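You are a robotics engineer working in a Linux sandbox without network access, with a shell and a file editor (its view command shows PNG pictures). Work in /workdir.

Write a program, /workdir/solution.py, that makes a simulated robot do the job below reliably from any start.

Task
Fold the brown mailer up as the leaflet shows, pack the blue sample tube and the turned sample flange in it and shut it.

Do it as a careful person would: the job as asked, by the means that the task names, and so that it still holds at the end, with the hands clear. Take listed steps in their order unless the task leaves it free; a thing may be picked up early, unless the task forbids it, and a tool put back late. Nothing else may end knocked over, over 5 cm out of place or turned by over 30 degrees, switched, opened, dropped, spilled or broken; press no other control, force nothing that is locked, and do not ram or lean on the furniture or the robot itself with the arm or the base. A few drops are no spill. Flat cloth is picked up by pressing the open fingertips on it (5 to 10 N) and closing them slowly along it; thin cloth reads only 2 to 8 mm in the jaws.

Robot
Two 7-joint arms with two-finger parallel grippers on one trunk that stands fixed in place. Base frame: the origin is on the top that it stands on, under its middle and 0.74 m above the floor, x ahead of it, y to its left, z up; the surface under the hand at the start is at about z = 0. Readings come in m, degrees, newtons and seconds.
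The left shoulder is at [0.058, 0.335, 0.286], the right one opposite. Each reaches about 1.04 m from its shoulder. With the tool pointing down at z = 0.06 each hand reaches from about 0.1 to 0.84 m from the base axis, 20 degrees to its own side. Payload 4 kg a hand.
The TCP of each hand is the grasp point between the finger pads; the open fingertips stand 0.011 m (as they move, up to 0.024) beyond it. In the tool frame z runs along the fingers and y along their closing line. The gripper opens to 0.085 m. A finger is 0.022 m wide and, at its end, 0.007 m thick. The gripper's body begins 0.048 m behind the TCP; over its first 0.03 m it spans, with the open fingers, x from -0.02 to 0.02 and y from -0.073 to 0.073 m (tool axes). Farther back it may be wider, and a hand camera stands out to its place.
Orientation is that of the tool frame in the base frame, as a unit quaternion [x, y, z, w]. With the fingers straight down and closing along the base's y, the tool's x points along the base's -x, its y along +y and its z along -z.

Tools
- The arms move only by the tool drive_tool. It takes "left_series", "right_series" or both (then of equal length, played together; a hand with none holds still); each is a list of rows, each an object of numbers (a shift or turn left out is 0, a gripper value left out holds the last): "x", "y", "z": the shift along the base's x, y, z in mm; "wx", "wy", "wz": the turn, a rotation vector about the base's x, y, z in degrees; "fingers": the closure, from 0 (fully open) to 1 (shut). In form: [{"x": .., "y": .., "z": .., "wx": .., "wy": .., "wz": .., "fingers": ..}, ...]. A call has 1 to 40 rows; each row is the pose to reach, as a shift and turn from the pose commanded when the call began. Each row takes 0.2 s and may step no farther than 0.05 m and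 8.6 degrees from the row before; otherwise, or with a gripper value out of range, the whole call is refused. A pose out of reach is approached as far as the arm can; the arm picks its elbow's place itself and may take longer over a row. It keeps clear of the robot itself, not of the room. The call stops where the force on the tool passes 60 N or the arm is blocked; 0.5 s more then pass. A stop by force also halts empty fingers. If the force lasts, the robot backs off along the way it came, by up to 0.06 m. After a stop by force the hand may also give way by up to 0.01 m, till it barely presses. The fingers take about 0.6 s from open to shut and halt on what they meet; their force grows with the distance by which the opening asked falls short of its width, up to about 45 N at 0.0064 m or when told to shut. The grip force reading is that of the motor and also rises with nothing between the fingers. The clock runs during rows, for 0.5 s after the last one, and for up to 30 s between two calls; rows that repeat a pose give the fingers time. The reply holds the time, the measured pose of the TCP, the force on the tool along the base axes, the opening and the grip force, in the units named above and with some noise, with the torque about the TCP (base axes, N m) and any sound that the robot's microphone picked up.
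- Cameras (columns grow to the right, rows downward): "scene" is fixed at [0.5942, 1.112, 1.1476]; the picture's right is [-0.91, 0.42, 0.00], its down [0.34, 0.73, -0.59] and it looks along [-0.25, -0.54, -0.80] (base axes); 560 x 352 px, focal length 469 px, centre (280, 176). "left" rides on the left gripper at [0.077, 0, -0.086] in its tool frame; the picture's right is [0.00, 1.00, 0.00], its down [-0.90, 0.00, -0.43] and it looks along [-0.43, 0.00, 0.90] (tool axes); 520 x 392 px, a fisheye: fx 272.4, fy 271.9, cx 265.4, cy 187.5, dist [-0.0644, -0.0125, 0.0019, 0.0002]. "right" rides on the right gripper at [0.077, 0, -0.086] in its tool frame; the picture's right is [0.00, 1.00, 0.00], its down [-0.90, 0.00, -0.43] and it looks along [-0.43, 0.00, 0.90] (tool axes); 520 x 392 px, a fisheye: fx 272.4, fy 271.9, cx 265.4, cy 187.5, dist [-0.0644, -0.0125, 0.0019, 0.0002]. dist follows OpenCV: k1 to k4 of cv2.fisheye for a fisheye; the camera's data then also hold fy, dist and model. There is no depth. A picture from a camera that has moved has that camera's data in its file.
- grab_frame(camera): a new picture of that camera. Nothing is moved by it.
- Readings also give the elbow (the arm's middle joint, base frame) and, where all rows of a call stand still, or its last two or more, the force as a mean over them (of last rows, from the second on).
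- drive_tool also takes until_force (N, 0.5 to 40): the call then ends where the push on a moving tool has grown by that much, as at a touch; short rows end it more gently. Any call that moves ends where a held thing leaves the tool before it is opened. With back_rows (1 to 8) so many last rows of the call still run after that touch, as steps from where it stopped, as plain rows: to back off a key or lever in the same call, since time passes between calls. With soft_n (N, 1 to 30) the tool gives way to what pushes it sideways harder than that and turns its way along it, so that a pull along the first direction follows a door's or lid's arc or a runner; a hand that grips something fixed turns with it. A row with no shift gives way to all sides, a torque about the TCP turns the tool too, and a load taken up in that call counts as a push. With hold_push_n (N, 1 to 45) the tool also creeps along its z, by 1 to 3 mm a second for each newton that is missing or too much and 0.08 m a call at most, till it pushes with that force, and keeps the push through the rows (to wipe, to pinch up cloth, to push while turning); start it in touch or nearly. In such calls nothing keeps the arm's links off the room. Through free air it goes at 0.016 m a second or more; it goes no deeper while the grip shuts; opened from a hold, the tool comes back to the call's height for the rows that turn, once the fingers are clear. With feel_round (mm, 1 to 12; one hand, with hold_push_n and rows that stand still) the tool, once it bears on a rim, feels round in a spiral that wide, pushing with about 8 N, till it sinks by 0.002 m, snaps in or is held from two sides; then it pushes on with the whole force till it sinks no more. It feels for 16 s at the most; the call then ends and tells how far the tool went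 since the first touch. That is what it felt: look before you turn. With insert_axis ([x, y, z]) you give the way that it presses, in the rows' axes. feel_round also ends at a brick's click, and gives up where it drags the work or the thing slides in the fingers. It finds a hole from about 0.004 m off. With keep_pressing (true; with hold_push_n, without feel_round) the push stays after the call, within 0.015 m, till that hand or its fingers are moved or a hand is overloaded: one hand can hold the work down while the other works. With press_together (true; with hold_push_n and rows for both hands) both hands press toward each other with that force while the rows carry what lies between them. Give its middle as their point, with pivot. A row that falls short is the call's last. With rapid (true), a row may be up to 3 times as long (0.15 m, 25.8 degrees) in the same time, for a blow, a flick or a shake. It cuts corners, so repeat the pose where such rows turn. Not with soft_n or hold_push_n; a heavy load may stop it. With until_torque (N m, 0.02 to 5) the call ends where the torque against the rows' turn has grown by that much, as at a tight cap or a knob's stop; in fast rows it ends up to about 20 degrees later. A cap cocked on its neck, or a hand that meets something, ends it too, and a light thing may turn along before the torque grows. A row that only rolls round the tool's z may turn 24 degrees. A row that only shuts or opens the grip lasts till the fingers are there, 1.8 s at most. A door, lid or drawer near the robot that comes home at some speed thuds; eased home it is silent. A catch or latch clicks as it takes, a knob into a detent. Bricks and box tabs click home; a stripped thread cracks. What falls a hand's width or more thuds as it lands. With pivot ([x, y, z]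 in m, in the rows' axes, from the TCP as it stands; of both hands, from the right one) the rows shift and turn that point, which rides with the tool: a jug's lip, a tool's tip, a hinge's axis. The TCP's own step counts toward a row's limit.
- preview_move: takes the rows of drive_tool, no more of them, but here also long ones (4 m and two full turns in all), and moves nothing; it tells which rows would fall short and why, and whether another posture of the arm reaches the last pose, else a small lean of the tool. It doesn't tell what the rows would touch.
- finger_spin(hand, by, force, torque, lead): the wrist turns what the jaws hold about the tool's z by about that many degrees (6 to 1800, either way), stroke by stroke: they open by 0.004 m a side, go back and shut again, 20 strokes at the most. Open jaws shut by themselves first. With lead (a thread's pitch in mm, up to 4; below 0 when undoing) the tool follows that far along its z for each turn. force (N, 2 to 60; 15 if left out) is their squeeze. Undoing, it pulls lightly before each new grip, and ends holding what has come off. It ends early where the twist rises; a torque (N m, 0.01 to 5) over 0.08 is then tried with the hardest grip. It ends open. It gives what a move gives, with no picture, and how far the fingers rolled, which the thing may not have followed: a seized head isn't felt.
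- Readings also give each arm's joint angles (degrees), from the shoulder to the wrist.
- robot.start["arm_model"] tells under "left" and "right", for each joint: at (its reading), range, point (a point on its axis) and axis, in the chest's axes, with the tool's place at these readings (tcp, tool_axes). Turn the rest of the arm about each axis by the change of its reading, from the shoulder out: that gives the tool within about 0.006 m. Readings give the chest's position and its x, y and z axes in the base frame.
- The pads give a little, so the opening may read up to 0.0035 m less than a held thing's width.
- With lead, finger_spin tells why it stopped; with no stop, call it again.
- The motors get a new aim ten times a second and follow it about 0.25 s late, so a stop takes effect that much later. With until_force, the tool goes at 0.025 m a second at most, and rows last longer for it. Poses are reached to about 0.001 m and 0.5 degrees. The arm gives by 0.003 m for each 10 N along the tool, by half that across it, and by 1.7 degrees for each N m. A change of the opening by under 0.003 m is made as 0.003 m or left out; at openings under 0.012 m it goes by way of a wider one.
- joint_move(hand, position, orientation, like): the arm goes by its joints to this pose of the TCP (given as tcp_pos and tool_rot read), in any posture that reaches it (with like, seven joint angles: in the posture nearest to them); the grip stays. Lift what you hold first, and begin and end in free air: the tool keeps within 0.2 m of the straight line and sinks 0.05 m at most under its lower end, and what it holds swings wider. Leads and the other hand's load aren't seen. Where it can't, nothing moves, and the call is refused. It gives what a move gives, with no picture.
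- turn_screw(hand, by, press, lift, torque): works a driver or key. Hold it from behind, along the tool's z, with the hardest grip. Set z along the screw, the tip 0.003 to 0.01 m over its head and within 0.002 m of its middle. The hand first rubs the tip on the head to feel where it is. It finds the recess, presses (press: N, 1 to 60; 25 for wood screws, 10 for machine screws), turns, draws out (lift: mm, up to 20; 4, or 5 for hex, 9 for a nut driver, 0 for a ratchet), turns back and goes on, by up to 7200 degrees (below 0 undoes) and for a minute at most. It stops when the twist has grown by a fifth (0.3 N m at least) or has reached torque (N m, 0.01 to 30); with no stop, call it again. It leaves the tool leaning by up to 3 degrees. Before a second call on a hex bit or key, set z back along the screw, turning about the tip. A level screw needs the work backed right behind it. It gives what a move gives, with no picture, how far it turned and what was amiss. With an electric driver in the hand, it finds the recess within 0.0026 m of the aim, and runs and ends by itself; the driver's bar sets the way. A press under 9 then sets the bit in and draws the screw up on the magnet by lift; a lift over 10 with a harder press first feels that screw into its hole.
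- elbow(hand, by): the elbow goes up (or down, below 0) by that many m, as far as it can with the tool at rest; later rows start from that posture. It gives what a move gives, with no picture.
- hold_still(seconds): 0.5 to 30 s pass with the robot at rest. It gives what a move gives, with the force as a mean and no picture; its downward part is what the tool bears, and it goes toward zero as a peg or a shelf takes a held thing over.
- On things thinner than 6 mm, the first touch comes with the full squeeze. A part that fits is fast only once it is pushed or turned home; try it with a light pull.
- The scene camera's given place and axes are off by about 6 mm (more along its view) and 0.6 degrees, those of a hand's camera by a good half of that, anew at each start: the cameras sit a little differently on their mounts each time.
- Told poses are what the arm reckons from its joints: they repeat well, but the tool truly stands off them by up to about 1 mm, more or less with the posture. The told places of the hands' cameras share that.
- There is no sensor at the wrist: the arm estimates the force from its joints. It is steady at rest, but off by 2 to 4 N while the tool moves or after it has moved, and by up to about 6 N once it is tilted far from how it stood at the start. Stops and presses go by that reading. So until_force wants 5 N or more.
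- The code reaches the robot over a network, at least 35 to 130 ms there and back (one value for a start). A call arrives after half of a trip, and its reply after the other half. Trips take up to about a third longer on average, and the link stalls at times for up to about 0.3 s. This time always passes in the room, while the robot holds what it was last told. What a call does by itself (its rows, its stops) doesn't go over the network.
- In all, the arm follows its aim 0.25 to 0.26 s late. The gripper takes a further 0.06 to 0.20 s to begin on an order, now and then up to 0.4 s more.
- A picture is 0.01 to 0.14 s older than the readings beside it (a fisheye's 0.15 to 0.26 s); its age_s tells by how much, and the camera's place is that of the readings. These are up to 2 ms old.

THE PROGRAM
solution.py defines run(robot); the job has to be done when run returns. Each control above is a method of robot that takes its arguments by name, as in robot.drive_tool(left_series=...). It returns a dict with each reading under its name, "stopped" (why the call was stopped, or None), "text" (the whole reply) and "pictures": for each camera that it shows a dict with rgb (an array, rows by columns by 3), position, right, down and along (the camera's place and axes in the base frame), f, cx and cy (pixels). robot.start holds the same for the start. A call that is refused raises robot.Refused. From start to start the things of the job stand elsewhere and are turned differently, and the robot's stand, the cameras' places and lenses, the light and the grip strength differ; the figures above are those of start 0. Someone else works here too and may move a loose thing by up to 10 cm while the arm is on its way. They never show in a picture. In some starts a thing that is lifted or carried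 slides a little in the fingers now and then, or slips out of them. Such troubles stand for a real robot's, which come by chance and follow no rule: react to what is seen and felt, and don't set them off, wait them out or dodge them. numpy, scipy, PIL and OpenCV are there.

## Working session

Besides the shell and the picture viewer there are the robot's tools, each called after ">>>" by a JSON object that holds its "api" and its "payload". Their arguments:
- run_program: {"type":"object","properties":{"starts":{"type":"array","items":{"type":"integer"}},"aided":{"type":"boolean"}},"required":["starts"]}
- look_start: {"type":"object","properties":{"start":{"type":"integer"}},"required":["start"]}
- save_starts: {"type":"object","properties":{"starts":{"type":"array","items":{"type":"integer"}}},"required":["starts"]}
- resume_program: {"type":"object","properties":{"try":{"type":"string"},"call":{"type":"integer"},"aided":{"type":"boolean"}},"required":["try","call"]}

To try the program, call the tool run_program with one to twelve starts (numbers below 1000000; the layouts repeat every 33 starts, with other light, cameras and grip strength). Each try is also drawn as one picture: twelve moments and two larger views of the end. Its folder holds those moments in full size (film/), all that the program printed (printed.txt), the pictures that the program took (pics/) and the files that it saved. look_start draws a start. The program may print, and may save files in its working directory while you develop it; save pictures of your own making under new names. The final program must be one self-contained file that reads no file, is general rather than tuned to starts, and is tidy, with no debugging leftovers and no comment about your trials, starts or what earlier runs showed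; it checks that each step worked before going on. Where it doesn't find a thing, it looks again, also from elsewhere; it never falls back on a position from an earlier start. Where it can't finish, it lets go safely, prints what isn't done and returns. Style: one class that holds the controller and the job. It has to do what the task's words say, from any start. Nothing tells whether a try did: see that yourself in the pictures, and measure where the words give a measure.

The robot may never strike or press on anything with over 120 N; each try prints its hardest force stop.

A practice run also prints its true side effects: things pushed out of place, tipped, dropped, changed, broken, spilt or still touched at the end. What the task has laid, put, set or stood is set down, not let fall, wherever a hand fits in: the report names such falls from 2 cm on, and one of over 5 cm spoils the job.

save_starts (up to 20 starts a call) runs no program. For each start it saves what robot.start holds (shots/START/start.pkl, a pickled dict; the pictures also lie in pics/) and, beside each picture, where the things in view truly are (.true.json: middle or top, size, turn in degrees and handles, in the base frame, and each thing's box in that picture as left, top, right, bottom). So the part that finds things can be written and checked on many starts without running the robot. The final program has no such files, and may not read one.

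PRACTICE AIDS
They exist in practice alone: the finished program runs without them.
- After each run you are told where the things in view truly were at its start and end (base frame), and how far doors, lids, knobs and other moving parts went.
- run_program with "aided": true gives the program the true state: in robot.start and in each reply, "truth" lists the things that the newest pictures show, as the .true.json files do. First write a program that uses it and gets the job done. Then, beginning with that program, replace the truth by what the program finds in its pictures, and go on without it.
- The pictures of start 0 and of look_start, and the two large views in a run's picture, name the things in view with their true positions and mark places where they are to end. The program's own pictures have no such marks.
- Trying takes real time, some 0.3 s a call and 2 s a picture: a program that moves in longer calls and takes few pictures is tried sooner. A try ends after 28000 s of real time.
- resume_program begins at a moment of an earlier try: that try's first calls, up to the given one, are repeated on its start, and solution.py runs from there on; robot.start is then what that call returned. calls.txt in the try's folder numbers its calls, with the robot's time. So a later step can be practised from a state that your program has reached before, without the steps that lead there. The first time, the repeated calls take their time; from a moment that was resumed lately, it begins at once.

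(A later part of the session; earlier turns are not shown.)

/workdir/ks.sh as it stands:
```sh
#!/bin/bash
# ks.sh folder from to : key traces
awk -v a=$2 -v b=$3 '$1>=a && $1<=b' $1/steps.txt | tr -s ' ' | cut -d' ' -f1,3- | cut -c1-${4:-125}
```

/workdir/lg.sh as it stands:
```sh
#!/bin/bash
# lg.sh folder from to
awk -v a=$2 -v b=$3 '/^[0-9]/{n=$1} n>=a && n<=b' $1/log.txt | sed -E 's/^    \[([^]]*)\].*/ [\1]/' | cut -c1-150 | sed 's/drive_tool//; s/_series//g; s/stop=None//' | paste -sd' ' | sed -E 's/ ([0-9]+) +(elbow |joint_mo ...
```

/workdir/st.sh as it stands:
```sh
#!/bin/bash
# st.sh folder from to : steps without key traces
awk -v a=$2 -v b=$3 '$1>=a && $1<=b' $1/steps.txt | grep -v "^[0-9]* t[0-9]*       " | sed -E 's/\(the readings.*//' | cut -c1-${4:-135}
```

```bash
cd /workdir; cat src/c_fold.py | sed -n 1,200p
```

```text
    # ---- The folds

    @staticmethod
    def against(point, normal, rot, length=0.0):
        """Where the shut fingertips stand when they just touch a plane through a point from the normal's side."""
        depth = 11 * abs(normal @ rot[:, 0]) + 8 * abs(normal @ rot[:, 1]) + length * max(normal @ rot[:, 2], 0)
        return point + normal * depth

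    @staticmethod
    def beside(point, outward, rot):
        """Where the shut fingertips stand when their end touches a point from a side."""
        return point + rot[:, :2] @ ([11, 8] * np.clip(4 * np.asarray(outward) @ rot[:, :2], -1, 1))

    def over_bend(self, sign, x, rot):
        """Keys that push the front (-1) or back (+1) wall over by its outer face, and let it come back."""
        keys = []
        for angle, then in ((90, None), (115, None), (135, None), (158 + 2 * sign, "dwell"), (110, None)):
            cos, sin = heading(angle)
            along, normal = np.array([0, sign * cos, sin]), np.array([0, sign * sin, -cos])
            touch = np.array([x, sign * 59, CARD / 2]) + 48 * along + CARD / 2 * normal
            keys.append(Key(self.beside(touch, (0, sign, 0), rot), rot, 0, 3 if angle > 120 else 10, then))
        return keys

    def rub(self, outward, camera, give, way):
        """Keys that set the shut fingertips down outside an edge and then lead their inner side along
        a way of (point, lean, pace)."""
        outward = np.array([*outward, 0.0])
        rots = [attitude(camera, lean * outward[:2]) for _, lean, _ in way]
        keys = [Key(self.beside(np.array(point, float), outward, rot), rot, 0, pace)
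                for (point, _, pace), rot in zip(way, rots)]
        down = keys[0]._replace(tip=keys[0].tip + 20 * outward, pace=10, then="touch")
        return [withdrawn(down, 30), down, keys[0]._replace(then="feel", give=give * outward)] + keys[1:]

    def raise_flap(self, x, crease, edge, camera, angle):
        """Keys that get a fingertip under a flap that reaches from one y to another and stands at an angle."""
        sign, length = np.sign(edge), abs(edge - crease)
        if angle > 20:
            rot = attitude(camera, (0, 15 * sign))
            return [Key((x, edge + sign * y, z), rot, 0, 10) for y, z in ((35, 70), (22, 8), (-20, 12))]
        return self.rub((0, sign), camera, 10, [
            ((x, crease + sign * (length * heading(angle)[0] - press), length * heading(angle)[1]), lean, 4) for
            angle, lean, press in ((0, 0, 10), (10, 0, 10), (20, 0, 10), (30, 4, 9), (40, 10, 8), (48, 15, 6))])

    def front_fold(self, shape):
        """Rub the front wall's edge up with a fingertip, then bend the wall past upright till it sets."""
        strokes = []
        for camera in ((0, -1), (1, 0), (-1, 0), (0, 1)):
            for x in (30, -30):
                keys = self.raise_flap(x, -59, -121.5, camera, shape["front"])
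                rot = keys[-1].rot
                strokes.append(keys + self.over_bend(-1, x, rot) + [Key((x, -100, 50), rot), Key((x, -110, 90), rot)])
        return Fold("front wall", strokes, [shape] + [{**shape, "front": a} for a in (50, 90, 120, 145)]
                    + [{**shape, "front": 88, "front ear+": -20, "front ear-": -20}],
                    self.holds([(0, 15), (-25, 15), (25, 15), (0, 35)], 44), 36, {"front": 68}, (0, -8))

    def handle_fold(self, shape):
        """Lift the tuck flap a little, as a handle for the back wall, while the other hand holds the lid down."""
        strokes = []
        for camera in ((0, 1), (1, 0), (-1, 0), (0, -1)):
            keys = self.raise_flap(0, 236.4, 292.5, camera, shape["tuck"])
            rot = keys[-1].rot
            touch = self.on_card({"tuck": 64}, "tuck", 0, 280)[0]
            keys.append(Key(self.beside(touch, (0, 1, 0), rot), rot, 0, 4, "dwell"))
            strokes.append(keys + [Key((0, 305, 36), rot, 0, 10), Key((0, 315, 70), rot)])
        holds = [hold._replace(tip=np.add(hold.tip, (0, 176, 0))) for hold in self.holds([(0, -10), (0, 10)], 44)]
        return Fold("handle", strokes, [shape] + [{**shape, "tuck": angle} for angle in (64, 32)], holds, 36,
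                    {"tuck": 16}, (0, 8))

    def back_fold(self, shape):
        """Pinch the tuck flap and pull lid and back wall up by it, taut, so that the wall's crease is
        the one that gives. Then bend the wall past upright from behind till it sets."""
        shape = {**shape, "front": min(shape["front"], 90)}  # a front wall that leans in gives way to the holder
        strokes, slope = [], shape["back"] + shape["lid"] + shape["tuck"]
        hinge = np.array([0, 59, CARD / 2])
        root = self.on_card(shape, "tuck", 0, 236.4)[0]
        start = np.degrees(np.arctan2(*(root - hinge)[:0:-1]))
        for camera in (1, -1):
            rot = attitude((camera, 0), (0, np.clip(90 - slope, -10, 28)))
            grip = Key(root - 32 * rot[:, 2], rot, 30, 8, "grip")
            wide = grip._replace(tip=grip.tip - camera * np.clip(50 - slope, 0, 24) / 2 * rot[:, 1], gap=76, then=None)
            keys = [withdrawn(wide, 50), wide, grip]
            for angle, pull, lean in ((10, -1, 28), (20, -1, 28), (30, 0, 28), (45, 0, 28), (60, 0, 28), (75, -1, 28),
                                      (92, -1, 22), (110, -2, 14)):
                rot = attitude((camera, 0), (0, lean))
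                if angle > min(start, 100):
                    keys.append(Key(hinge + (177.4 + pull) * np.r_[0, heading(angle)] - 32 * rot[:, 2], rot, 0, 10))
            keys[-1] = keys[-1]._replace(then="dwell")
            keys.append(keys[-1]._replace(gap=40, then=None))
            keys.append(withdrawn(keys[-1], 45))
            rot = attitude((0, 1), (0, 30))
            keys += [Key((0, y, z), rot, 0, pace) for y, z, pace in (
                (175, 252, 25), (265, 195, 25), (265, 110, 25), (205, 25, 20), (140, 20, 12), (100, 31, 10),
                (86, 40, 10))]
            strokes.append(keys + self.over_bend(1, 0, rot) + [Key((0, 110, 50), rot), Key((0, 170, 60), rot)])
        shapes = [shape] + [
            {**shape, "back": back, "lid": lid, "tuck": tuck, "back ear+": ear, "back ear-": ear}
            for back, lid, tuck, ear in ((0, 0, 60, 0), (45, 0, 17, 0), (105, 0, -30, -10), (82, -23, 5, -18))]
        holds = [Key((x, -25, CARD), attitude((0, -1), (lean, -18)), 44) for lean in (0, 20, -20) for x in (0, 35, -35)]
        return Fold("back wall", strokes, shapes, holds, 28, {"back": 75})

    def ear_fold(self, shape, side, sign):
        """Swing an ear of the front (-1) or back (+1) wall round, past square, till it sets."""
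        wall = "back" if sign > 0 else "front"
        name = f"{wall} ear{'+' if side > 0 else '-'}"
        cos, sin = heading(shape[wall] if sign > 0 else 88)
        along, inward = np.array([0, sign * cos, sin]), np.array([0, -sign * sin, cos])
        outward = np.array([side, 0.0, 0.0])
        root = np.array([side * 100, sign * 59, CARD / 2])

        def key(angle, radius=40, off=0.0, pace=8):
            late = np.clip((angle - 20) / 70, 0, 1)
            rot = attitude((side, 0), (side * (34 - 20 * late), -10) if sign > 0 else (side * 10, 12 * late - 12))
            cos, sin = heading(angle)
            normal = sin * outward - cos * inward
            touch = (root + (20 + 8 * late) * along + radius * (cos * outward + sin * inward)
                     + (CARD / 2 + off) * normal)
            return Key(self.against(touch, normal, rot, 22), rot, 0, pace)

        start = min(shape[name], 0) - 10
        keys = [key(start, 85, 12, 20), key(start, 51, 15, 20)]
        keys.insert(0, keys[0]._replace(tip=keys[0].tip + 50 * UP))
        keys += [key(10, 52), key(35, 49), key(60, 44), key(90), key(120), key(146)._replace(then="dwell"),
                 key(110), key(66, 42)]
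        keys.append(keys[-1]._replace(tip=keys[-1].tip + 60 * UP + 15 * outward, pace=20))
        return Fold(name, [keys], [{**shape, name: a} for a in (shape[name], 90, 140, 80)],
                    self.holds([(-side * 35, -5), (-side * 55, -5)], 45) if sign > 0 else
                    self.wall_grips((-side * 30, -side * 55)), 10 + 10 * sign, {name: 62})

    @staticmethod
    def straddle(side, inner, outer, pace=4, then=None):
        """The key that puts the ends of the two pads at two places (x, z) across a side wall."""
        (x, z), (across, rise) = np.add(inner, outer) / 2, np.subtract(outer, inner)
        lean = np.degrees(np.arctan2(-rise, across))
        return Key((side * x, -2, z), attitude((0, -1), (side * lean, 0)), np.hypot(across, rise), pace, then)

    def side_fold(self, shape, side, holds):
        """Rub a side wall's edge up, pinch it and raise the wall till it sets."""
        mark = "+" if side > 0 else "-"

        def bent(outer, top, inner):
            return {**shape, "outer" + mark: outer, "top" + mark: top, "inner" + mark: inner}

        def pinch(stage, gap=0, then=None):
            touch, normal = self.on_card(stage, "inner" + mark, side * 205, -2)
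            lean = np.degrees(np.arctan2(-normal[2], side * normal[0]))
            return Key(touch - CARD / 2 * normal, attitude((0, -1), (side * lean, 0)), gap, 10, then)

        height = self.on_card(shape, "inner" + mark, side * 233, -2)[0][2]
        keys = self.rub((side, 0), (0, -1), 5, [((side * x, -2, z), lean, pace) for x, z, lean, pace in (
            (230, 0, 0, 4), (229, 12, 0, 5), (224, 30, 4, 6), (213, 46, 10, 6), (203, 52, 10, 6), (225, 75, 20, 15))])
        grip = pinch(bent(0, 10, 42) if height < 45 else shape, 58, "grip")
        keys = keys * int(height < 18) + ([grip._replace(tip=grip.tip + [side * 32, 0, rise], pace=20, then=None)
                                        for rise in (45, 0)] if height < 45 else [withdrawn(grip, 50)])
        keys += [grip] + [pinch(bent(20, 10, 32)), pinch(bent(45, 10, 24))] * int(height < 70)
        keys += [pinch(bent(80, 7, 10), 0, "dwell"), pinch(bent(60, 10, 20)), pinch(bent(50, 10, 20), 30)]
        keys.append(withdrawn(keys[-1], 45))
        return Fold("side wall" + mark, [keys], [shape] + [bent(*angles) for angles in (
            (45, 10, 24), (90, 20, 20), (45, 12, 14))], holds, 26, {"outer" + mark: 30}, (4 * side, 0))

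    def lock_fold(self, shape, side, holds=None):
        """Press the strip on top of a side wall flat till it sets, roll the inner wall over the ears,
        pinch its foot to the outer wall and press its tabs home."""
        mark = "+" if side > 0 else "-"
        keys = []
        for x, z, lean, pace, then in (
                (235, 125, 25, 25, None), (230, 32, 30, 25, None), (176, 30, 30, 15, None), (150, 40, 28, 8, None),
                (128, 52, 22, 8, None), (111, 60, 14, 6, None), (104, 74, 8, 3, None), (96, 72, 4, 3, None),
                (84, 70, 0, 3, None), (82, 62, 0, 3, None), (84, 58, 0, 3, "press"), (88, 74, 0, 4, None),
                (120, 92, 10, 10, None), (175, 100, 20, 15, None)):
            rot = attitude((0, -1), (side * lean, 0))
            keys.append(Key(self.beside(np.array([side * x, -2, z]), (side, 0, 0), rot), rot, 0, pace, then))
        keys += [self.straddle(side, *key) for key in (
            ((175, 135), (222, 112), 20), ((170, 84), (217, 60), 20), ((115, 86), (162, 58), 10),
            ((87, 82), (136, 54), 8), ((68, 74), (118, 46), 6), ((60, 62), (109, 42), 5), ((63, 50), (108, 38)),
            ((68, 38), (108, 32)), ((73, 24), (108, 22)), ((79, 16), (107, 16)), ((87, 18), (106, 18), 3),
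            ((96.5, 22), (103.5, 22), 2), ((96.5, 3), (103.5, 3), 2),
            *(((100 - half, z), (100 + half, z), 2, "again") for squeeze in (2, 0)
              for half, z in ((7.5, 9), (7.5, 22), (squeeze, 22), (squeeze, 3))),
            ((60, 12), (140, 12), 20), ((60, 90), (140, 90), 20), ((100, 85), (100, 85), 20),
            ((100, 70), (100, 70), 8), ((100, 56), (100, 56), 3, "press"), ((100, 70), (100, 70), 5),
            ((100, 120), (100, 120), 25))]
        held = {} if holds else {"back": 87}
        shapes = [shape, *({**shape, **held, "outer" + mark: outer, "top" + mark: top, "inner" + mark: inner}
                           for outer, top, inner in ((90, 20, 20), (90, 75, 20), (50, 40, 55))),
                  {**shape, **LOCKED[side]}]
        return Fold("inner wall" + mark, [keys], shapes, holds or self.ear_grips(shape, -side), 0,
                    {"outer" + mark: 82}, tabs=2, held=held)

    @staticmethod
    def ear_grips(shape, side):
        """Ways to pinch a back ear, tip the back wall till the ear meets the floor and ease it back to just
        short of upright, where neither wall nor ears are in the way of the side wall's top."""
        def key(back, lean, camera, gap):
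            cos, sin = heading(back)
            return Key(np.array([side * 102, 59 + 22 * cos - 20 * sin, 22 * sin + 20 * cos + CARD / 2]),
                       attitude((0, camera), (0, lean + 82 - back)), gap, 15, "grip")
        return [key(shape["back"], lean, camera, 40)._replace(
            give=[key(back, lean, camera, 0)._replace(pace=3, then="bear") for back in (96, 90.5)])
            for camera in (-1, 1) for lean in (0, -12, 12, -25)]
```

```bash
cd /workdir; bash st.sh runs/076_start126 440 520 170; echo; bash st.sh runs/076_start137 80 150 170; echo; bash st.sh runs/076_start129 125 330 150 | grep -vE " k[0-9]+\[" 
```

```text
449 t763   at [ 0.355  0.353 -4.712] f=88 b=71 lid=-26 tuck=-1 fe+=87 fe-=86 be+=87 be-=85 sh0.97 v97-100
449 t763 SIDE WALL- right [ 0.355  0.353 -4.712] slack 0.019 k -258,-2,30 hold 45,-5,3 97,0,-26 -26,0,-97
481 t814    !! stopped in row 2 (left hand): the force on the tool passed its limit at 60 N 
481 t814 TROUBLE the right hand was stopped in a fold stopped in row 2 (left hand): the force on the tool passed its limit at 60 N 
492 t832   at [ 0.354  0.351 -4.725] f=85 b=70 lid=-25 tuck=1 fe+=86 fe-=86 be+=88 be-=85 o-=45 t-=11 i-=12 sh0.92 v103-106
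492 t832 INNER WALL- right [ 0.354  0.351 -4.725] slack 0.027 k -242,-2,122 hold 102,48,29 0,-100,0 0,0,-100

80 t170   at [ 0.292  0.447 -3.051]  sh0.90 v24-26
80 t170 push left -204,-65,0 8 [ 0.307  0.39  -3.474]
92 t192   at [ 0.293  0.39  -3.448]  sh0.91 v28-30
92 t192 FRONT WALL left [ 0.293  0.39  -3.448] slack 0.010 k -30,-142,30 hold 0,35,3 0,-88,47 0,-47,-88
106 t212    !! stopped in row 6 (right hand): the force on the tool passed its limit at 60 N 
106 t212 TROUBLE the left hand was stopped in a fold stopped in row 6 (right hand): the force on the tool passed its limit at 60 N 
115 t227   at [ 0.293  0.388 -3.474] f=0 fe+=1 fe-=0 sh0.92 v33-36
115 t227 FRONT WALL left [ 0.293  0.388 -3.474] slack 0.009 k -30,-142,30 hold 0,35,3 0,-88,47 0,-47,-88

142 t270   at [ 0.279  0.405 -3.18 ] f=15 fe+=-1 fe-=-0 sh0.98 v36-39
142 t270 FRONT WALL left [ 0.279  0.405 -3.18 ] slack 0.007 k -30,-142,30 hold 0,35,3 0,88,-47 0,-47,-88
153 t290    !! stopped in row 6 (right hand): the force on the tool passed its limit at 60 N 
153 t290 TROUBLE the left hand was stopped in a fold stopped in row 6 (right hand): the force on the tool passed its limit at 60 N 
162 t302   at [ 0.283  0.405 -3.208] f=16 fe+=-1 fe-=-1 sh0.99 v42-45
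162 t302 FRONT WALL left [ 0.283  0.405 -3.208] slack 0.007 k -30,-142,30 hold 0,35,3 0,88,-47 0,-47,-88
196 t358   at [ 0.283  0.405 -3.217] f=90 fe+=-27 fe-=-27 sh0.96 v48-51
196 t358 lead [ 0.292  0.398 -3.142] 0
210 t377   at [ 0.292  0.398 -3.144] f=87 fe+=-28 fe-=-27 sh0.94 v53-55
210 t377 HANDLE right [ 0.292  0.398 -3.144] slack 0.022 k 0,314,30 hold 0,166,3 -97,0,-26 26,0,-97
242 t430   at [ 0.293  0.397 -3.147] f=87 tuck=38 fe+=-27 fe-=-27 sh0.97 v58-61
242 t430 lead [0.334 0.399 0.   ] 0
268 t480   at [ 0.333  0.399 -0.003] f=89 tuck=36 fe+=-27 fe-=-27 sh0.97 v64-66
268 t480 BACK WALL left [ 0.333  0.399 -0.003] slack 0.021 k 0,281,70 hold 0,-25,3 0,-95,-31 0,31,-95
294 t526    !! stopped in row 8 (right hand): the force on the tool passed its limit at 60 N 
294 t526 TROUBLE the left hand was stopped in a fold stopped in row 8 (right hand): the force on the tool passed its limit at 60 N 
302 t538   at [ 0.334  0.395 -0.003] f=91 b=49 lid=3 tuck=-3 fe+=-27 fe-=-26 be+=0 be-=1 sh0.94 v69-72
302 t538 BACK WALL left [ 0.334  0.395 -0.003] slack 0.018 k 0,209,212 hold 0,-25,3 0,-95,-31 0,31,-95
```

```bash
cd /workdir; cat src/d_do.py; sed -n 200,330p src/c_fold.py
```

```text
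    # ---- Doing a fold

    def approach(self, hand, keys, poses=None, pose=None):
        """Bring a hand to the first of some keys, with the other hand out of the way of them all."""
        poses = self.pose[None] if poses is None else poses
        arms = [self.reach(hand, *tool_pose(poses, key), key.gap)[2:] for key in keys]
        swept = np.vstack([balls for balls, _ in arms]).reshape(-1, 3), np.tile(arms[0][1], len(keys) * len(poses))
        if self.holder is None and ball_gap(*swept, *self.present_balls(OTHER[hand])) < 0.04:
            self.park(OTHER[hand], swept)
        self.travel(hand, *tool_pose(self.pose if pose is None else pose, keys[0]), keys[0].gap)
        self.straighten(hand)

    def take_hold(self, hand, key, *force):
        """Press the fingertips on the card or, for a key that says so, pinch it between them."""
        if key.then == "grip":
            self.approach(hand, [withdrawn(key, 65), key])
            self.glance(hand)
            if not self.move(hand, *tool_pose(self.pose, key), until_force=GUARD):
                raise Failed(f"the {hand} hand lands on something")
            self.stroke(hand, [key, *(key.give or ())])
        else:
            self.approach(hand, [raised(key, 70), key])
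            self.glance(hand)
            self.bear_on(hand, key, *force)
        self.holder = hand

    def bear_on(self, hand, key, force, brace=(0, 0)):
        """Lower a hand onto the card till it presses with about a force, and with some more sideways."""
        touch = tool_pose(self.pose, raised(key, 0))[0]
        self.move(hand, touch + 0.008 * UP)
        wanted = self.force(hand) + spin(self.pose[2]) @ [-brace[0], -brace[1], force]
        shift, depth, pressed = np.zeros(3), force * 0.00025, 0.0
        for _ in range(5):
            moved = self.move(hand, touch + shift - depth * UP, pace=0.005)
            if not moved or self.measured(hand)[0][2] < touch[2] - 0.008:
                raise Failed(f"the {hand} hand finds nothing to press on")
            missing = wanted - self.force(hand)
            pressed = force - missing[2]
            deeper = np.clip(depth * force / max(pressed, 1.0), depth / 2, min(depth + 0.008, 0.023)) - depth
            if abs(deeper) < 0.001 + 0.08 * depth and np.linalg.norm(missing[:2]) < 3:
                break
            shift, depth = shift - 0.0005 * missing * [1, 1, 0], depth + deeper
        if pressed < 0.5 * force:
            raise Failed(f"the {hand} hand does not press")

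    def let_go(self, key):
        hand, self.holder = self.holder, None
        if key.then == "grip":
            key = (key.give or [key])[-1]._replace(gap=key.gap, pace=15, then=None)
            self.stroke(hand, [key, withdrawn(key, 65)])
        else:
            self.stroke(hand, [raised(key, 10)._replace(pace=10), raised(key, 80)._replace(pace=40)])

    def stroke(self, hand, keys):
        """Lead a hand through keys. After a touch, heights count from the table as it was felt.

        A key may be wanted only till the tabs have clicked, or bear down as hard as the pinch can hold.
        """
        lift = 0.0
        for key in keys:
            if key.then == "again" and self.clicks > 1:
                continue
            if key.then == "bear":
                key = withdrawn(key, -0.2 * self.reading[hand + "_finger_force"])._replace(pace=key.pace)
            position, rot = tool_pose(self.pose, key)
            goal = position + (lift - 0.002 * (key.then == "touch")) * UP
            if not self.move(hand, goal, rot, key.gap, key.pace / 1000):
                raise Failed(f"the {hand} hand was stopped in a fold")
            if key.then == "touch":
                lift = self.measured(hand)[0][2] - position[2] - 0.0003
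            elif key.then == "feel":
                self.feel_edge(hand, key, lift)
            elif key.then in ("press", "dwell"):
                for _ in range(3):
                    if key.then == "press" and self.force(hand)[2] < 18:
                        self.move(hand, self.aim[hand][0] - 0.003 * UP)
                self.call("hold_still", seconds=7)
            elif key.then == "grip":
                self.move(hand, tool_pose(self.pose, key._replace(gap=0))[0], gap=0, pace=0.005)
                if not 0.7 < self.opening(hand) < 13:
                    raise Failed(f"the card is not between the fingers of the {hand} hand")

    def feel_edge(self, hand, key, lift):
        """Correct the mailer's pose till the arm gives as much as a key against an edge asks for."""
        outward = spin(self.pose[2]) @ unit(key.give)
        for _ in range(5):
            missing = np.linalg.norm(key.give) / 1000 - (self.measured(hand)[0] - self.aim[hand][0]) @ outward
            if -0.0012 < missing < 0.0002 * np.linalg.norm(key.give):
                return
            self.pose = self.pose - missing * outward
            self.move(hand, tool_pose(self.pose, key)[0] + lift * UP, pace=0.004)
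        raise Failed(f"the {hand} hand does not find the edge of the card")

    def perform(self, fold, worker, keys, hold):
        self.take_hold(OTHER[worker], hold, fold.force, fold.brace)
        if fold.held:
            self.shape, self.other_shapes = {**self.shape, **fold.held}, [self.shape]
        self.approach(worker, keys)
        self.glance(worker)
        self.other_shapes = fold.shapes[1:]
        self.stroke(worker, keys[1:])
        locked = self.clicks >= fold.tabs
        self.shape, self.other_shapes = fold.shapes[-1 if locked else -2], [] if fold.tabs and locked else fold.shapes
        self.let_go(hold)

    def attempt(self, action, *arguments):
        """Do something that may be tried again; if it fails, let go and draw the hands clear."""
        try:
            action(*arguments)
            return True
        except Failed as trouble:
            print(f"Trouble: {trouble}.")
            self.back_off()
            return False

    def back_off(self):
        """Open what the fingers pinch and draw the hands back out of the work, the holding one last."""
        hands, self.holder = sorted(HANDS, key=lambda hand: hand == self.holder), None
        for hand in hands:
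            position, rot = self.aim[hand] = self.measured(hand)
            if position[2] < 0.26:
                if self.opening(hand) - self.gap[hand] > (4 if self.gap[hand] else 0.7):
                    self.move(hand, gap=min(self.opening(hand) + 25, OPEN))
                self.move(hand, position - np.clip(0.24 - position[2], 0.06, 0.12) * rot[:, 2], pace=0.015)

    @staticmethod
    def wall_grips(places, press=5):
        """Ways to pinch the standing front wall, upright ones first, and press it down by some mm."""
        grips = [Key((x, -60, 34), attitude((camera, 0), (lean, -2)), 44, 15, "grip")
                 for lean in (0, 15, -15, 28, -28) for x in places for camera in (1, -1)]
        return [key._replace(give=[Key(key.tip - press * UP, key.rot, 0, 4)]) if press else key for key in grips]

    @staticmethod
    def on_card(shape, name, x, y):
        """Where a point on the underside of the flat blank is in a shape, and the normal there."""
        rot, shift = panel_frames(shape)[name]
        return rot @ [x, y, 0] + shift, -rot[:, 2]

    def wing_fold(self, shape, side):
        """Swing a wing of the lid round from behind, past square, while the other hand pinches the lid."""
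        name = "wing" + ("+" if side > 0 else "-")
        keys = []
        for angle, lean, off, pace, then in (
                (0, (34, 24), 16, 15, None), (0, (34, 24), 0, 8, None), (25, (34, 18), 0, 8, None),
                (55, (34, 12), 0, 8, None), (85, (30, 6), 0, 8, None), (115, (26, 0), 0, 8, None),
                (148, (22, 0), 0, 8, "dwell"), (115, (26, 0), 0, 10, None), (75, (30, 6), 12, 12, None)):
            rot = attitude((side, 0), (side * lean[0], lean[1]))
            touch, normal = self.on_card({**shape, name: angle}, name, side * 130, 185)
            keys.append(Key(self.beside(touch + off * normal, normal, rot), rot, 0, pace, then))
        keys = [withdrawn(keys[0], 60)] + keys + [withdrawn(keys[-1], 60)]
        grips = []
        for x in (0, -30):
            touch, normal = self.on_card(shape, "lid", side * x, 226)
            grips += [Key(touch - CARD / 2 * normal, attitude((camera, 0), (lean, self.slope(normal))), 70, 15, "grip")
                      for lean in (0, -side * 12) for camera in (-side, side)]
        return Fold(name, [keys], [{**shape, name: angle} for angle in (0, 60, 148, 86)], grips, 0, {name: 72})

    @staticmethod
    def slope(normal):
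        """How far a panel with some normal leans back."""
        return -np.degrees(np.arctan2(normal[2], normal[1]))

    def tuck_fold(self, shape):
        """Pinch the tuck flap and bend it forward while the lid goes back, till both creases set."""
        strokes = []
        shapes = [{**shape, "lid": lid, "tuck": tuck} for lid, tuck in (
            (shape["lid"], shape["tuck"]), (-36, 40), (-48, 62), (-58, 84), (-66, 104), (-52, 80), (-38, 58))]
        for x, camera in ((0, 1), (0, -1), (45, 1), (-45, -1)):
            keys = []
            for stage, then in zip(shapes, ("grip", None, None, None, "dwell", None, None)):
                touch, normal = self.on_card(stage, "tuck", x, 266)
                rot = attitude((camera, 0), (0, self.slope(normal)))
                keys.append(Key(touch - CARD / 2 * normal, rot, 60 * (then == "grip"), 10, then))
            keys.append(keys[-1]._replace(gap=40, pace=15))
            strokes.append([withdrawn(keys[0], 60)] + keys + [withdrawn(keys[-1], 60)])
        return Fold("tuck flap", strokes, shapes, self.wall_grips((65, -65)), 0, {"tuck": 42})

    def reopening(self, shape):
        """Push a half shut lid open again by the edge of its tuck flap, till its crease sets."""
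        strokes, start = [], min(shape["lid"], 62)
        for camera in range(0, 360, 90):
            keys = []
            for lid, off, then in ((start + 10, 25, None), (start + 10, 0, None), (start, 0, None), (35, 0, None),
                                   (20, 0, None), (5, 0, None), (-10, 0, "dwell"), (15, 0, None), (30, 10, None)):
                lean = np.clip(lid - 15, -5, 15)
                rot, ahead = attitude(heading(camera), (0, -lean)), -np.r_[0, heading(lean)]
                edge = self.on_card({**shape, "lid": lid, "tuck": 58}, "tuck", 0, 293)[0]
                keys.append(Key(self.against(edge + 24 * rot[:, 2] + off * ahead, ahead, rot), rot, 0, 8, then))
            strokes.append([raised(keys[0], 90)] + keys + [raised(keys[-1], 70)])
        shapes = [shape] + [{**shape, "lid": lid} for lid in (-10, 20)]
        return Fold("open lid", strokes, shapes, self.rim_holds(), 20, {})

    def lid_fold(self, shape):
        """Swing the lid over with one finger, turn the tuck flap in with the other and press the lid home."""
        strokes, start = [], min(shape["lid"], -15)
        way = ((start, 32, 12), (start, 32, 0), (-15, 32, 0), (5, 32, 0), (25, 28, 0), (42, 22, 0), (53, 20, 0))
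        for camera in (1, -1):
            def key(rear, front, pace=8, then=None):
                """The key that puts the ends of the two pads at two places."""
                _, across, drop = rear - front
                return Key((rear + front) / 2, attitude((camera, 0), (0, -np.degrees(np.arctan2(drop, across)))),
                           np.hypot(across, drop), pace, then)

            def on_lid(lid, off=0, y=208):
                touch, normal = self.on_card({**shape, "lid": lid}, "lid", 0, y)
                return touch + off * normal

            def ahead(rear, lean, gap):
                return rear + gap * np.array([0, -heading(lean)[0], heading(lean)[1]])

            keys = [key(on_lid(lid, off), ahead(on_lid(lid, off), lean, 82), 10) for lid, lean, off in way]
            keys.append(key(on_lid(53), ahead(on_lid(53), 19, 58), 3))  # the front fingertip closes in over the flap
            for lid, y, tuck, radius in ((53, 206, 62, 36), (53, 203, 90, 35), (53, 200, 114, 34), (55, 200, 126, 33),
                                         (63, 200, 124, 32), (71, 200, 116, 30)):
                on_tuck = self.on_card({**shape, "lid": lid, "tuck": tuck}, "tuck", 0, 236.4 + radius)[0]
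                keys.append(key(on_lid(lid, 0, y), on_tuck, 5))
            keys += [key(on_lid(lid), ahead(on_lid(lid), lean, gap), pace, then) for lid, lean, gap, pace, then in (
                (73, -15, 62, 8, None), (82, -5, 62, 5, None), (94, -5, 62, 3, "dwell"), (80, -5, 62, 3, None))]
            strokes.append([withdrawn(keys[0], 70)] + keys + [withdrawn(keys[-1], 70)])
        shapes = [{**shape, "lid": lid, "tuck": 58} for lid in (shape["lid"], 0, 30, 56)]
        return Fold("lid", strokes, shapes + [FOLDED], self.rim_holds(), 20, {"lid": 84, "tuck": 80})

    @staticmethod
    def rim_holds():
        """Ways to press both fingertips on top of a side wall, leaning out of the way of the lid."""
        return [Key((side * 103, -8, 66 - 11 * heading(lean)[1]), attitude((side * camera, 0), (side * lean, 0)), 50)
                for lean in (20, 30) for camera in (1, -1) for side in (1, -1)]

    @staticmethod
    def holds(places, gap):
        """Ways to press both fingertips on the mailer's floor, upright ones first."""
        return [Key((x, y, CARD), attitude(heading(camera), lean * heading(camera)), gap)
                for lean in (0, 15, -15, 28, -28) for x, y in places for camera in range(0, 360, 30)
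                if abs(y) + (gap / 2 + 7) * abs(heading(camera)[0]) + 11 * abs(heading(camera)[1]) < 52]
```

```bash
cd /workdir; bash lg.sh runs/076_start137 96 107 150; echo; bash lg.sh runs/076_start129 146 154 150; echo; bash lg.sh runs/076_start129 286 295 150; echo;  bash lg.sh runs/076_start126 476 482 150; bash ks.sh runs/076_start129 112 142 120
```

```text
96 t198.7 [right, 4] r tip 0,34,7 z0,-47,-88 F1,5,13 op44.8 ff2 q74,55,4,80,-12,16,10
97 t199.7 [right, 2] r tip 1,31,7 z0,-48,-88 F1,8,21 op46.1 ff5 q74,56,4,80,-12,16,11
98 t201.1 [right, 2] r tip 1,30,7 z0,-48,-88 F2,12,28 op46.7 ff7 q74,56,4,80,-12,16,10
99 t201.9 [right, 1] r tip 1,31,7 z0,-49,-87 F0,7,26 op46.4 ff6 q74,56,4,81,-12,15,10
100 t203.8 [left, 6] l tip -30,-142,30 z0,0,-100 F1,1,1 op0.0 ff22 q7,42,57,124,-54,44,14 r tip 1,31,7 z0,-49,-87 F1,7,25 op46.1 ff6 q74,56,4,81,-12,1
101 joint_move t205.4 [] r tip 1,30,7 z0,-49,-87 F1,7,26 op46.1 ff6 q74,56,4,81,-12,15,10
102 joint_move t207.1 [] r tip 1,30,7 z0,-49,-87 F1,7,26 op46.1 ff6 q74,56,4,81,-12,15,10
103 joint_move t208.8 [] r tip 1,30,7 z0,-49,-87 F1,6,26 op46.1 ff6 q74,56,4,81,-12,15,10
105 t210.3 [left, 4] l tip -30,-142,0 z0,0,-100 F2,1,6 op0.0 ff22 q-32,36,0,123,1,21,-42 r tip 1,30,7 z0,-49,-87 F1,6,25 op46.1 ff5 q74,56,4,81,-12,15
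106 t212.4 [left, 6] stop=stopped in row 6 right hand: the force on the tool passed its limit at 60 N the readings are from a l tip -32,-133,0 z-1,-3,
107 t214.6 [left, 8] l tip -32,-130,121 z-1,-3,-100 F3,1,-3 op0.0 ff22 q-28,18,2,120,0,41,-44

146 t276.9 [right, 4] r tip -2,34,9 z0,-48,-88 F-1,3,12 op45.2 ff1 q68,57,0,76,-25,22,-140
147 t278.4 [right, 2] r tip -3,31,8 z0,-48,-88 F0,9,22 op46.7 ff6 q68,58,0,75,-25,22,-140
148 t279.9 [right, 2] r tip -4,29,8 z0,-48,-88 F1,11,27 op46.7 ff8 q68,58,0,75,-25,22,-139
149 t284.5 [left, 20] l tip -30,-142,30 z0,0,-100 F-2,2,1 op0.0 ff16 q-47,30,-9,126,11,24,-58 r tip -3,29,8 z0,-48,-88 F1,9,26 op47.3 ff7 q68,58,0,75,
150 joint_move t286.0 [] r tip -3,29,8 z0,-48,-88 F1,9,26 op47.3 ff7 q68,58,0,75,-25,22,-139
152 t287.5 [left, 4] l tip -30,-142,0 z0,0,-100 F-1,2,6 op0.0 ff16 q-40,34,1,128,-1,18,-46 r tip -3,28,8 z0,-48,-88 F1,8,26 op47.3 ff6 q68,58,0,75,-25
153 t289.5 [left, 6] stop=stopped in row 6 right hand: the force on the tool passed its limit at 60 N the readings are from a l tip -32,-135,2 z-1,-1,
154 t291.6 [left, 8] l tip -32,-133,123 z-1,-2,-100 F-3,1,-1 op0.0 ff16 q-36,16,4,122,-1,41,-48

286 t506.7 [left, 5] l tip 0,199,155 z0,-47,-88 F-2,-3,-6 op3.2 ff17 q-58,36,-2,89,-14,80,62 r tip 1,-10,11 z0,33,-94 F0,0,28 op45.5 ff3 q64,66,-5,50,
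287 t508.3 [left, 5] l tip 0,163,184 z0,-46,-89 F0,-1,-5 op3.2 ff17 q-56,30,-3,93,-15,80,60 r tip 1,-10,10 z0,32,-95 F1,1,27 op45.5 ff3 q64,66,-5,49,-
288 t509.9 [left, 5] l tip 0,120,201 z0,-47,-88 F0,1,-1 op2.7 ff18 q-54,25,-4,98,-16,80,57 r tip 1,-10,10 z0,32,-95 F1,3,26 op45.5 ff3 q64,66,-4,48,-4
289 t511.6 [left, 6] l tip 0,66,209 z0,-37,-93 F0,2,2 op2.7 ff17 q-48,16,-5,108,-15,72,49 r tip 1,-10,10 z0,32,-95 F2,5,26 op45.5 ff3 q64,67,-4,48,-4,
290 t513.6 [left, 7] l tip -1,8,199 z0,-24,-97 F0,1,1 op3.2 ff17 q-38,8,-9,117,-12,62,36 r tip 1,-10,10 z1,32,-95 F2,6,25 op45.5 ff4 q64,67,-4,48,-4,4
291 hold_still t521.2 [] r tip 1,-10,9 z1,32,-95 F2,6,25 op45.2 ff2 q64,67,-4,48,-4,48,-153
292 t523.1 [left, 2] l tip 1,7,198 z0,-24,-97 F2,-1,2 op40.5 ff0 q-38,8,-9,117,-12,62,36 r tip 1,-10,9 z1,32,-95 F2,6,25 op45.2 ff2 q64,67,-4,48,-4,48
293 t524.3 [left, 3] l tip -1,18,242 z0,-24,-97 F2,-1,-1 op40.0 ff0 q-39,5,-8,111,-12,71,36 r tip 1,-10,9 z1,32,-95 F2,5,25 op45.2 ff2 q64,67,-4,48,-4
294 t526.3 [left, 11] stop=stopped in row 8 right hand: the force on the tool passed its limit at 60 N the readings are from l tip -2,105,246 z-6,-39,
295 t528.5 [right, 8] r tip 0,-49,120 z1,32,-95 F0,0,0 op44.5 ff0 q63,54,-4,55,-5,54,-153

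476 t800.5 [right, 4] l tip 40,-4,5 z-25,0,-97 F1,1,24 op45.6 ff6 q-30,36,-4,128,-26,25,-39 r tip -180,-1,52 z48,1,-88 F7,-2,-5 op3.2 ff33 q52,41,4,10
477 t802.1 [right, 5] l tip 40,-5,5 z-25,0,-97 F1,1,27 op46.0 ff6 q-30,36,-4,128,-26,25,-39 r tip -157,-1,80 z19,1,-98 F3,-2,-6 op3.2 ff33 q72,46,27,8
478 t804.6 [right, 6] l tip 41,-5,7 z-25,0,-97 F1,1,30 op46.4 ff7 q-30,36,-4,128,-26,26,-39 r tip -111,-2,102 z-12,1,-99 F-2,-1,-6 op3.2 ff32 q73,64,3
479 hold_still t812.1 [] l tip 41,-5,7 z-25,0,-97 F1,1,29 op46.4 ff7 q-30,36,-4,128,-26,26,-39
480 t813.5 [right, 4] l tip 40,-5,6 z-25,0,-97 F0,1,28 op46.0 ff7 q-30,36,-4,128,-26,26,-39 r tip -135,-2,95 z1,0,-100 F3,-1,-6 op3.2 ff32 q75,54,31,6
481 t814.4 [right, 3] stop=stopped in row 2 left hand: the force on the tool passed its limit at 60 N the readings are from a l tip 41,-5,5 z-25,0,-97
482 t816.3 [right, 1] r tip -138,-1,93 z3,0,-100 F0,-1,1 op45.2 ff0 q75,53,31,64,-27,68,-45
118 k1[-30,-143,-2] -30,-142,0 op0/16 F 1,2,9 H27 
119 k2[-30,-122,-1] -34,-132,1 op0/12 F -6,-13,0 H25 
120 k3[-30,-122,10] -34,-130,12 op0/11 F -4,-12,-3 H26 
121 k4[-30,-119,21] -34,-128,22 op0/12 F -5,-13,0 H26 
122 k5[-30,-115,30] -34,-123,32 op0/12 F -4,-11,2 H26 
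123 k6[-30,-110,38] -33,-116,40 op0/12 F -2,-7,1 H26 
124 k7[-30,-105,43] -30,-106,44 op0/15 F -2,2,0 H26 
125 k8[-30,-71,46] -30,-71,47 op0/16 F 1,1,-1 H26 
126 k9[-30,-51,42] -30,-51,42 op0/16 F 0,1,0 H26 
127 k10[-30,-37,33] -30,-37,33 op0/16 F -3,1,1 H26 
128 k11[-30,-26,19] -31,-26,19 op0/16 F -1,0,1 H26 
130 k12[-30,-55,44] -30,-55,44 op0/16 F -1,1,1 H25 
131 k13[-30,-100,49] -30,-100,49 op0/16 F -1,1,-1 H25 
132 k14[-30,-110,89] -30,-111,90 op0/17 F -1,4,-1 H25 
142 at [ 0.279 0.405 -3.18 ] f=15 fe+=-1 fe-=-0 sh0.98 v36-39
142 FRONT WALL left [ 0.279 0.405 -3.18 ] slack 0.007 k -30,-142,30 hold 0,35,3 0,88,-47 0,-47,-88
```

View /workdir/runs/076_start137/film.png

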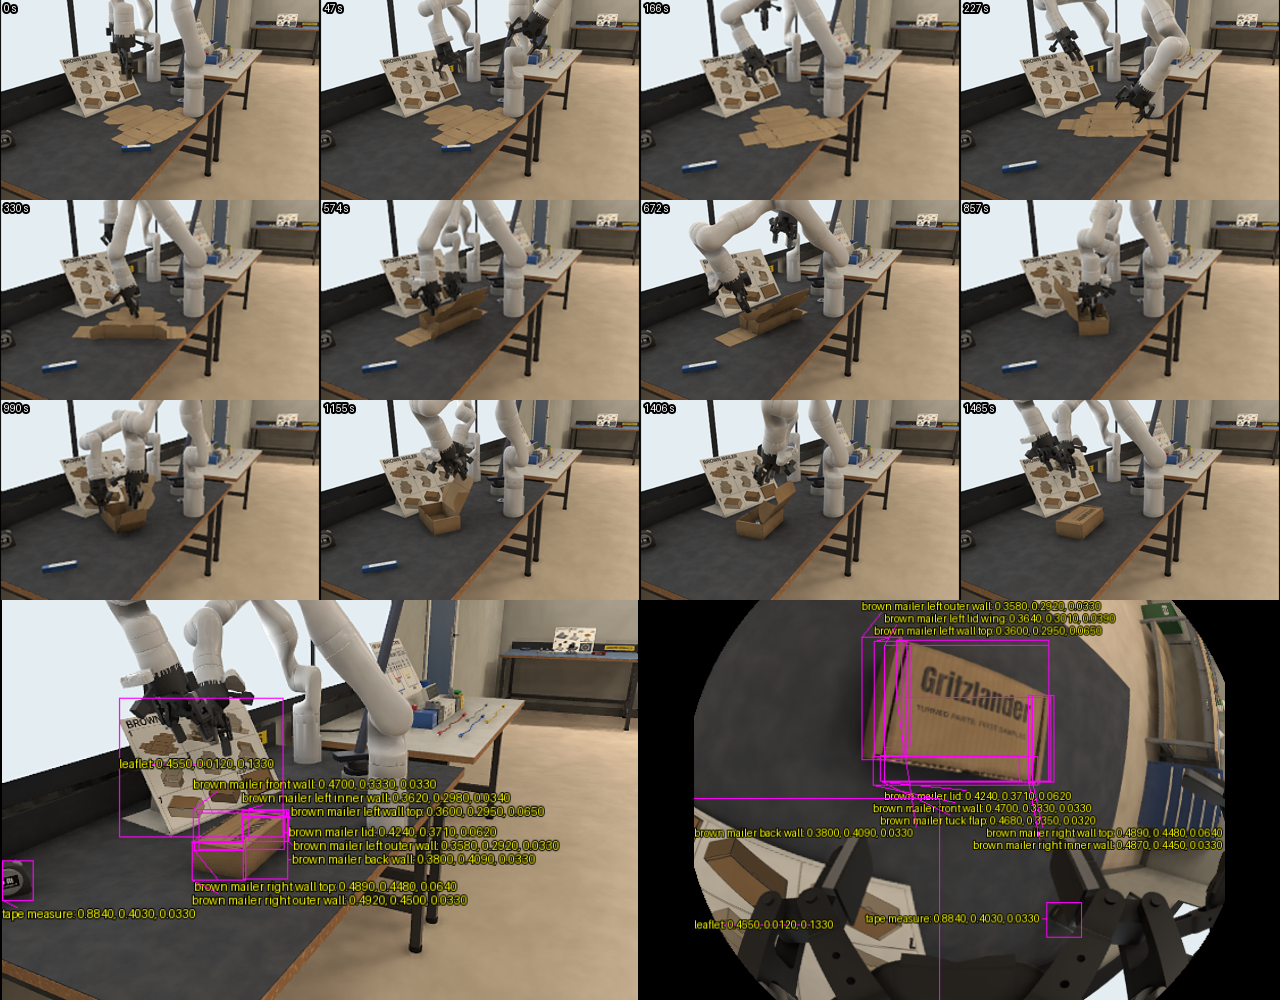

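```bash
cd /workdir; cat runs/076_start137/printed.txt; head -5 runs/076_start137/calls.txt | cut -c1-300; ls runs/076_start137/pics | wc -l; cat build.py; cat src/z_run.py; cat sims.sh
```

```text
The front wall is not folded yet.
1 2.3 s drive_tool
2 5.5 s joint_move
3 6.5 s drive_tool
4 8.7 s drive_tool
5 8.8 s grab_frame
324
import sys,glob
# usage: build.py [devfile]  -> solution.py
parts=[open(f).read().rstrip('\n') for f in sorted(glob.glob('src/[a-y]_*.py'))]
txt=parts[0]+'\n\n\n'+'\n\n'.join(parts[1:])+'\n'
open('lib.py','w').write(txt)
if len(sys.argv)>1:
    for f in sys.argv[1:]: txt+='\n\n'+open(f).read()
    open('solution.py','w').write(txt)
def run(robot):
    MailerJob(robot).run()
#!/bin/bash
# sims.sh rate layouts...
export OMP_NUM_THREADS=1; r=$1; shift
printf '%s\n' "$@" | xargs -P2 -I{} sh -c "python sim.py {} $r > /tmp/sim{}.out 2>&1"
for i in "$@"; do tail -1 /tmp/sim$i.out | cut -c1-120; grep -hE "TROUBLE|FAILED|CRASH|Error|noroute" /tmp/sim$i/steps.txt | cut -c1-150 | awk '{k=$3$4$5$6$7; if(k!=p) print "    "$0; p=k}' | head -8; done
```

```bash
cd /workdir; export OMP_NUM_THREADS=1; python build.py src/z_run.py; cp solution.py final_077.py; python -m pyflakes solution.py 2>/dev/null; wc solution.py; grep -nE "open\(|pickle|truth|start [0-9]|trial|debug|TODO" solution.py | head; sed -n 1,60p solution.py; tail -8 solution.py; grep -n "SOL\|NOAID\|run(" sim.py | head -20
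```

```text
  2272  15905 131573 solution.py
2144:                        trial = composed(pose, step * shift), {**shape, name: shape[name] + 2 * step} if name else shape
2145:                        score = self.likeness(views, *trial)
2147:                            best, (pose, shape) = score, trial
2155:                   key=lambda trial: self.likeness(views, pose, trial) + 800 * (trial is shape))
"""Fold a roll-end mailer from its flat blank, pack a tube and a flange in it and shut it.

World lengths are in metres. Everything about the mailer is in millimetres in its own frame:
the origin is on the table under the middle of its floor, x runs along the front wall and
y points to the lid. Angles are in degrees unless they are joint angles.
"""
import re
from collections import namedtuple
from functools import cache, partial

import cv2
import numpy as np
from scipy import linalg, ndimage, optimize, sparse
from scipy.sparse.csgraph import dijkstra
from scipy.spatial import cKDTree
from scipy.spatial.transform import Rotation

HANDS = ("left", "right")
OTHER = {"left": "right", "right": "left"}
JOINT_SIGNS = {"left": np.array([-1, 1, 1, 1, 1, 1, 1]), "right": np.array([1, 1, -1, 1, -1, 1, -1])}
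UP = np.array([0.0, 0.0, 1.0])
GAZE = np.array([0.0, -0.26, 0.966])  # middle of what the fingers leave free of a picture, in the camera's axes
OPEN = 85.0  # widest gap of the fingers, mm
CARD = 3.0  # thickness of the card, mm
ITEM_SIZES = {"tube": (0.045, 0.013), "flange": (0.0, 0.027)}  # half length of the core, and radius round it
ITEM_WIDTHS = {"tube": 19.0, "flange": 52.0}  # mm
SPARE = 22.0  # how much wider than a thing the fingers open to take it, mm
LIMB_BALLS = 7  # how many of the spheres that cover an arm lie on the forearm and the upper arm
GRID, GRID_STEP = (25, 45, 36), 0.03  # mailer poses that the planner weighs: depth, length, turn
TABLE_CELLS = np.moveaxis(np.mgrid[-50:51, -80:81, 0:1][..., 0], 0, -1) / 100  # a map of the table, in its frame
REGRIP = 25.0  # cost of one more grip or push, in seconds
ITEM_COST = 50.0  # cost of putting a thing aside
LAST_RESORT = -0.012  # slack down to which a fold is tried where the mailer cannot be moved
HALF_SHUT = 35.0  # angle from which the lid hangs over the front wall
GUARD = 15.0  # force at which a hand stops that goes down round something, N
FOLDED = {"front": 90, "back": 90, "lid": 90, "tuck": 90, **{
    name + mark: 90 for name in ("front ear", "back ear", "outer", "top", "inner", "wing") for mark in "+-"}}
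LOCKED = {side: {"front": 88, "back": 88,
                 **{name + mark: 90 for name in ("front ear", "back ear", "outer", "top", "inner")}}
          for side, mark in ((1, "+"), (-1, "-"))}

# A fingertip pose in the mailer's frame. pace is in mm per row, then is what follows on arrival.
Key = namedtuple("Key", "tip rot gap pace then give", defaults=(0.0, 20.0, None, None))
# One two-handed fold: alternative lists of keys for the working hand, the mailer's shapes on the
# way, where the other hand may hold it and how hard, the least angles that creases must keep,
# the force with which the hold pushes sideways against the stroke, how many tabs click home, and
# the creases that the hold itself bends.
Fold = namedtuple("Fold", "name strokes shapes holds force least brace tabs held", defaults=((0, 0), 0, {}))
# Over the grid of poses: a fold's slack and the slack for moving the mailer before it; the
# footprints of the fold and of the mailer before it.
Stage = namedtuple("Stage", "slack free busy covered")
# A move of the flat blank: a hand, its key and the direction in which it pushes an edge (None if it
# rubs on top); the poses of the blank on the way, and those with which the key goes.
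Push = namedtuple("Push", "hand key inward way track")
Policy = namedtuple("Policy", "here moved onward")
Fit = namedtuple("Fit", "pose shape share doubt")


class Failed(Exception):
    """A step did not work."""
            print("The mailer is folded, packed and shut.")
        except Exception as trouble:  # whatever went wrong, the hands let go
            print(f"Giving up: {trouble}. Not done: {', '.join(self.undone)}.")
            self.back_off()


def run(robot):
    MailerJob(robot).run()
6:AID=not os.environ.get("NOAID")
59:    w=World(i); sp=importlib.util.spec_from_file_location('sol',os.environ.get('SOL','/workdir/solution.py')); m=importlib.util.module_from_spec(sp); sp.loader.exec_module(m); J=m.MailerJob
81:    t0=time.process_time(); m.run(w); print('RESULT',i,'t%.0f cpu%.0f'%(w.t,time.process_time()-t0),'rss',resource.getrusage(0).ru_maxrss//1000,w.warn[:3],{k:round(v) for k,v in w.shape.items() if v<80},[L(local(w.pose,q*[1,1,0])*1000) for q in w.items.values()])
```

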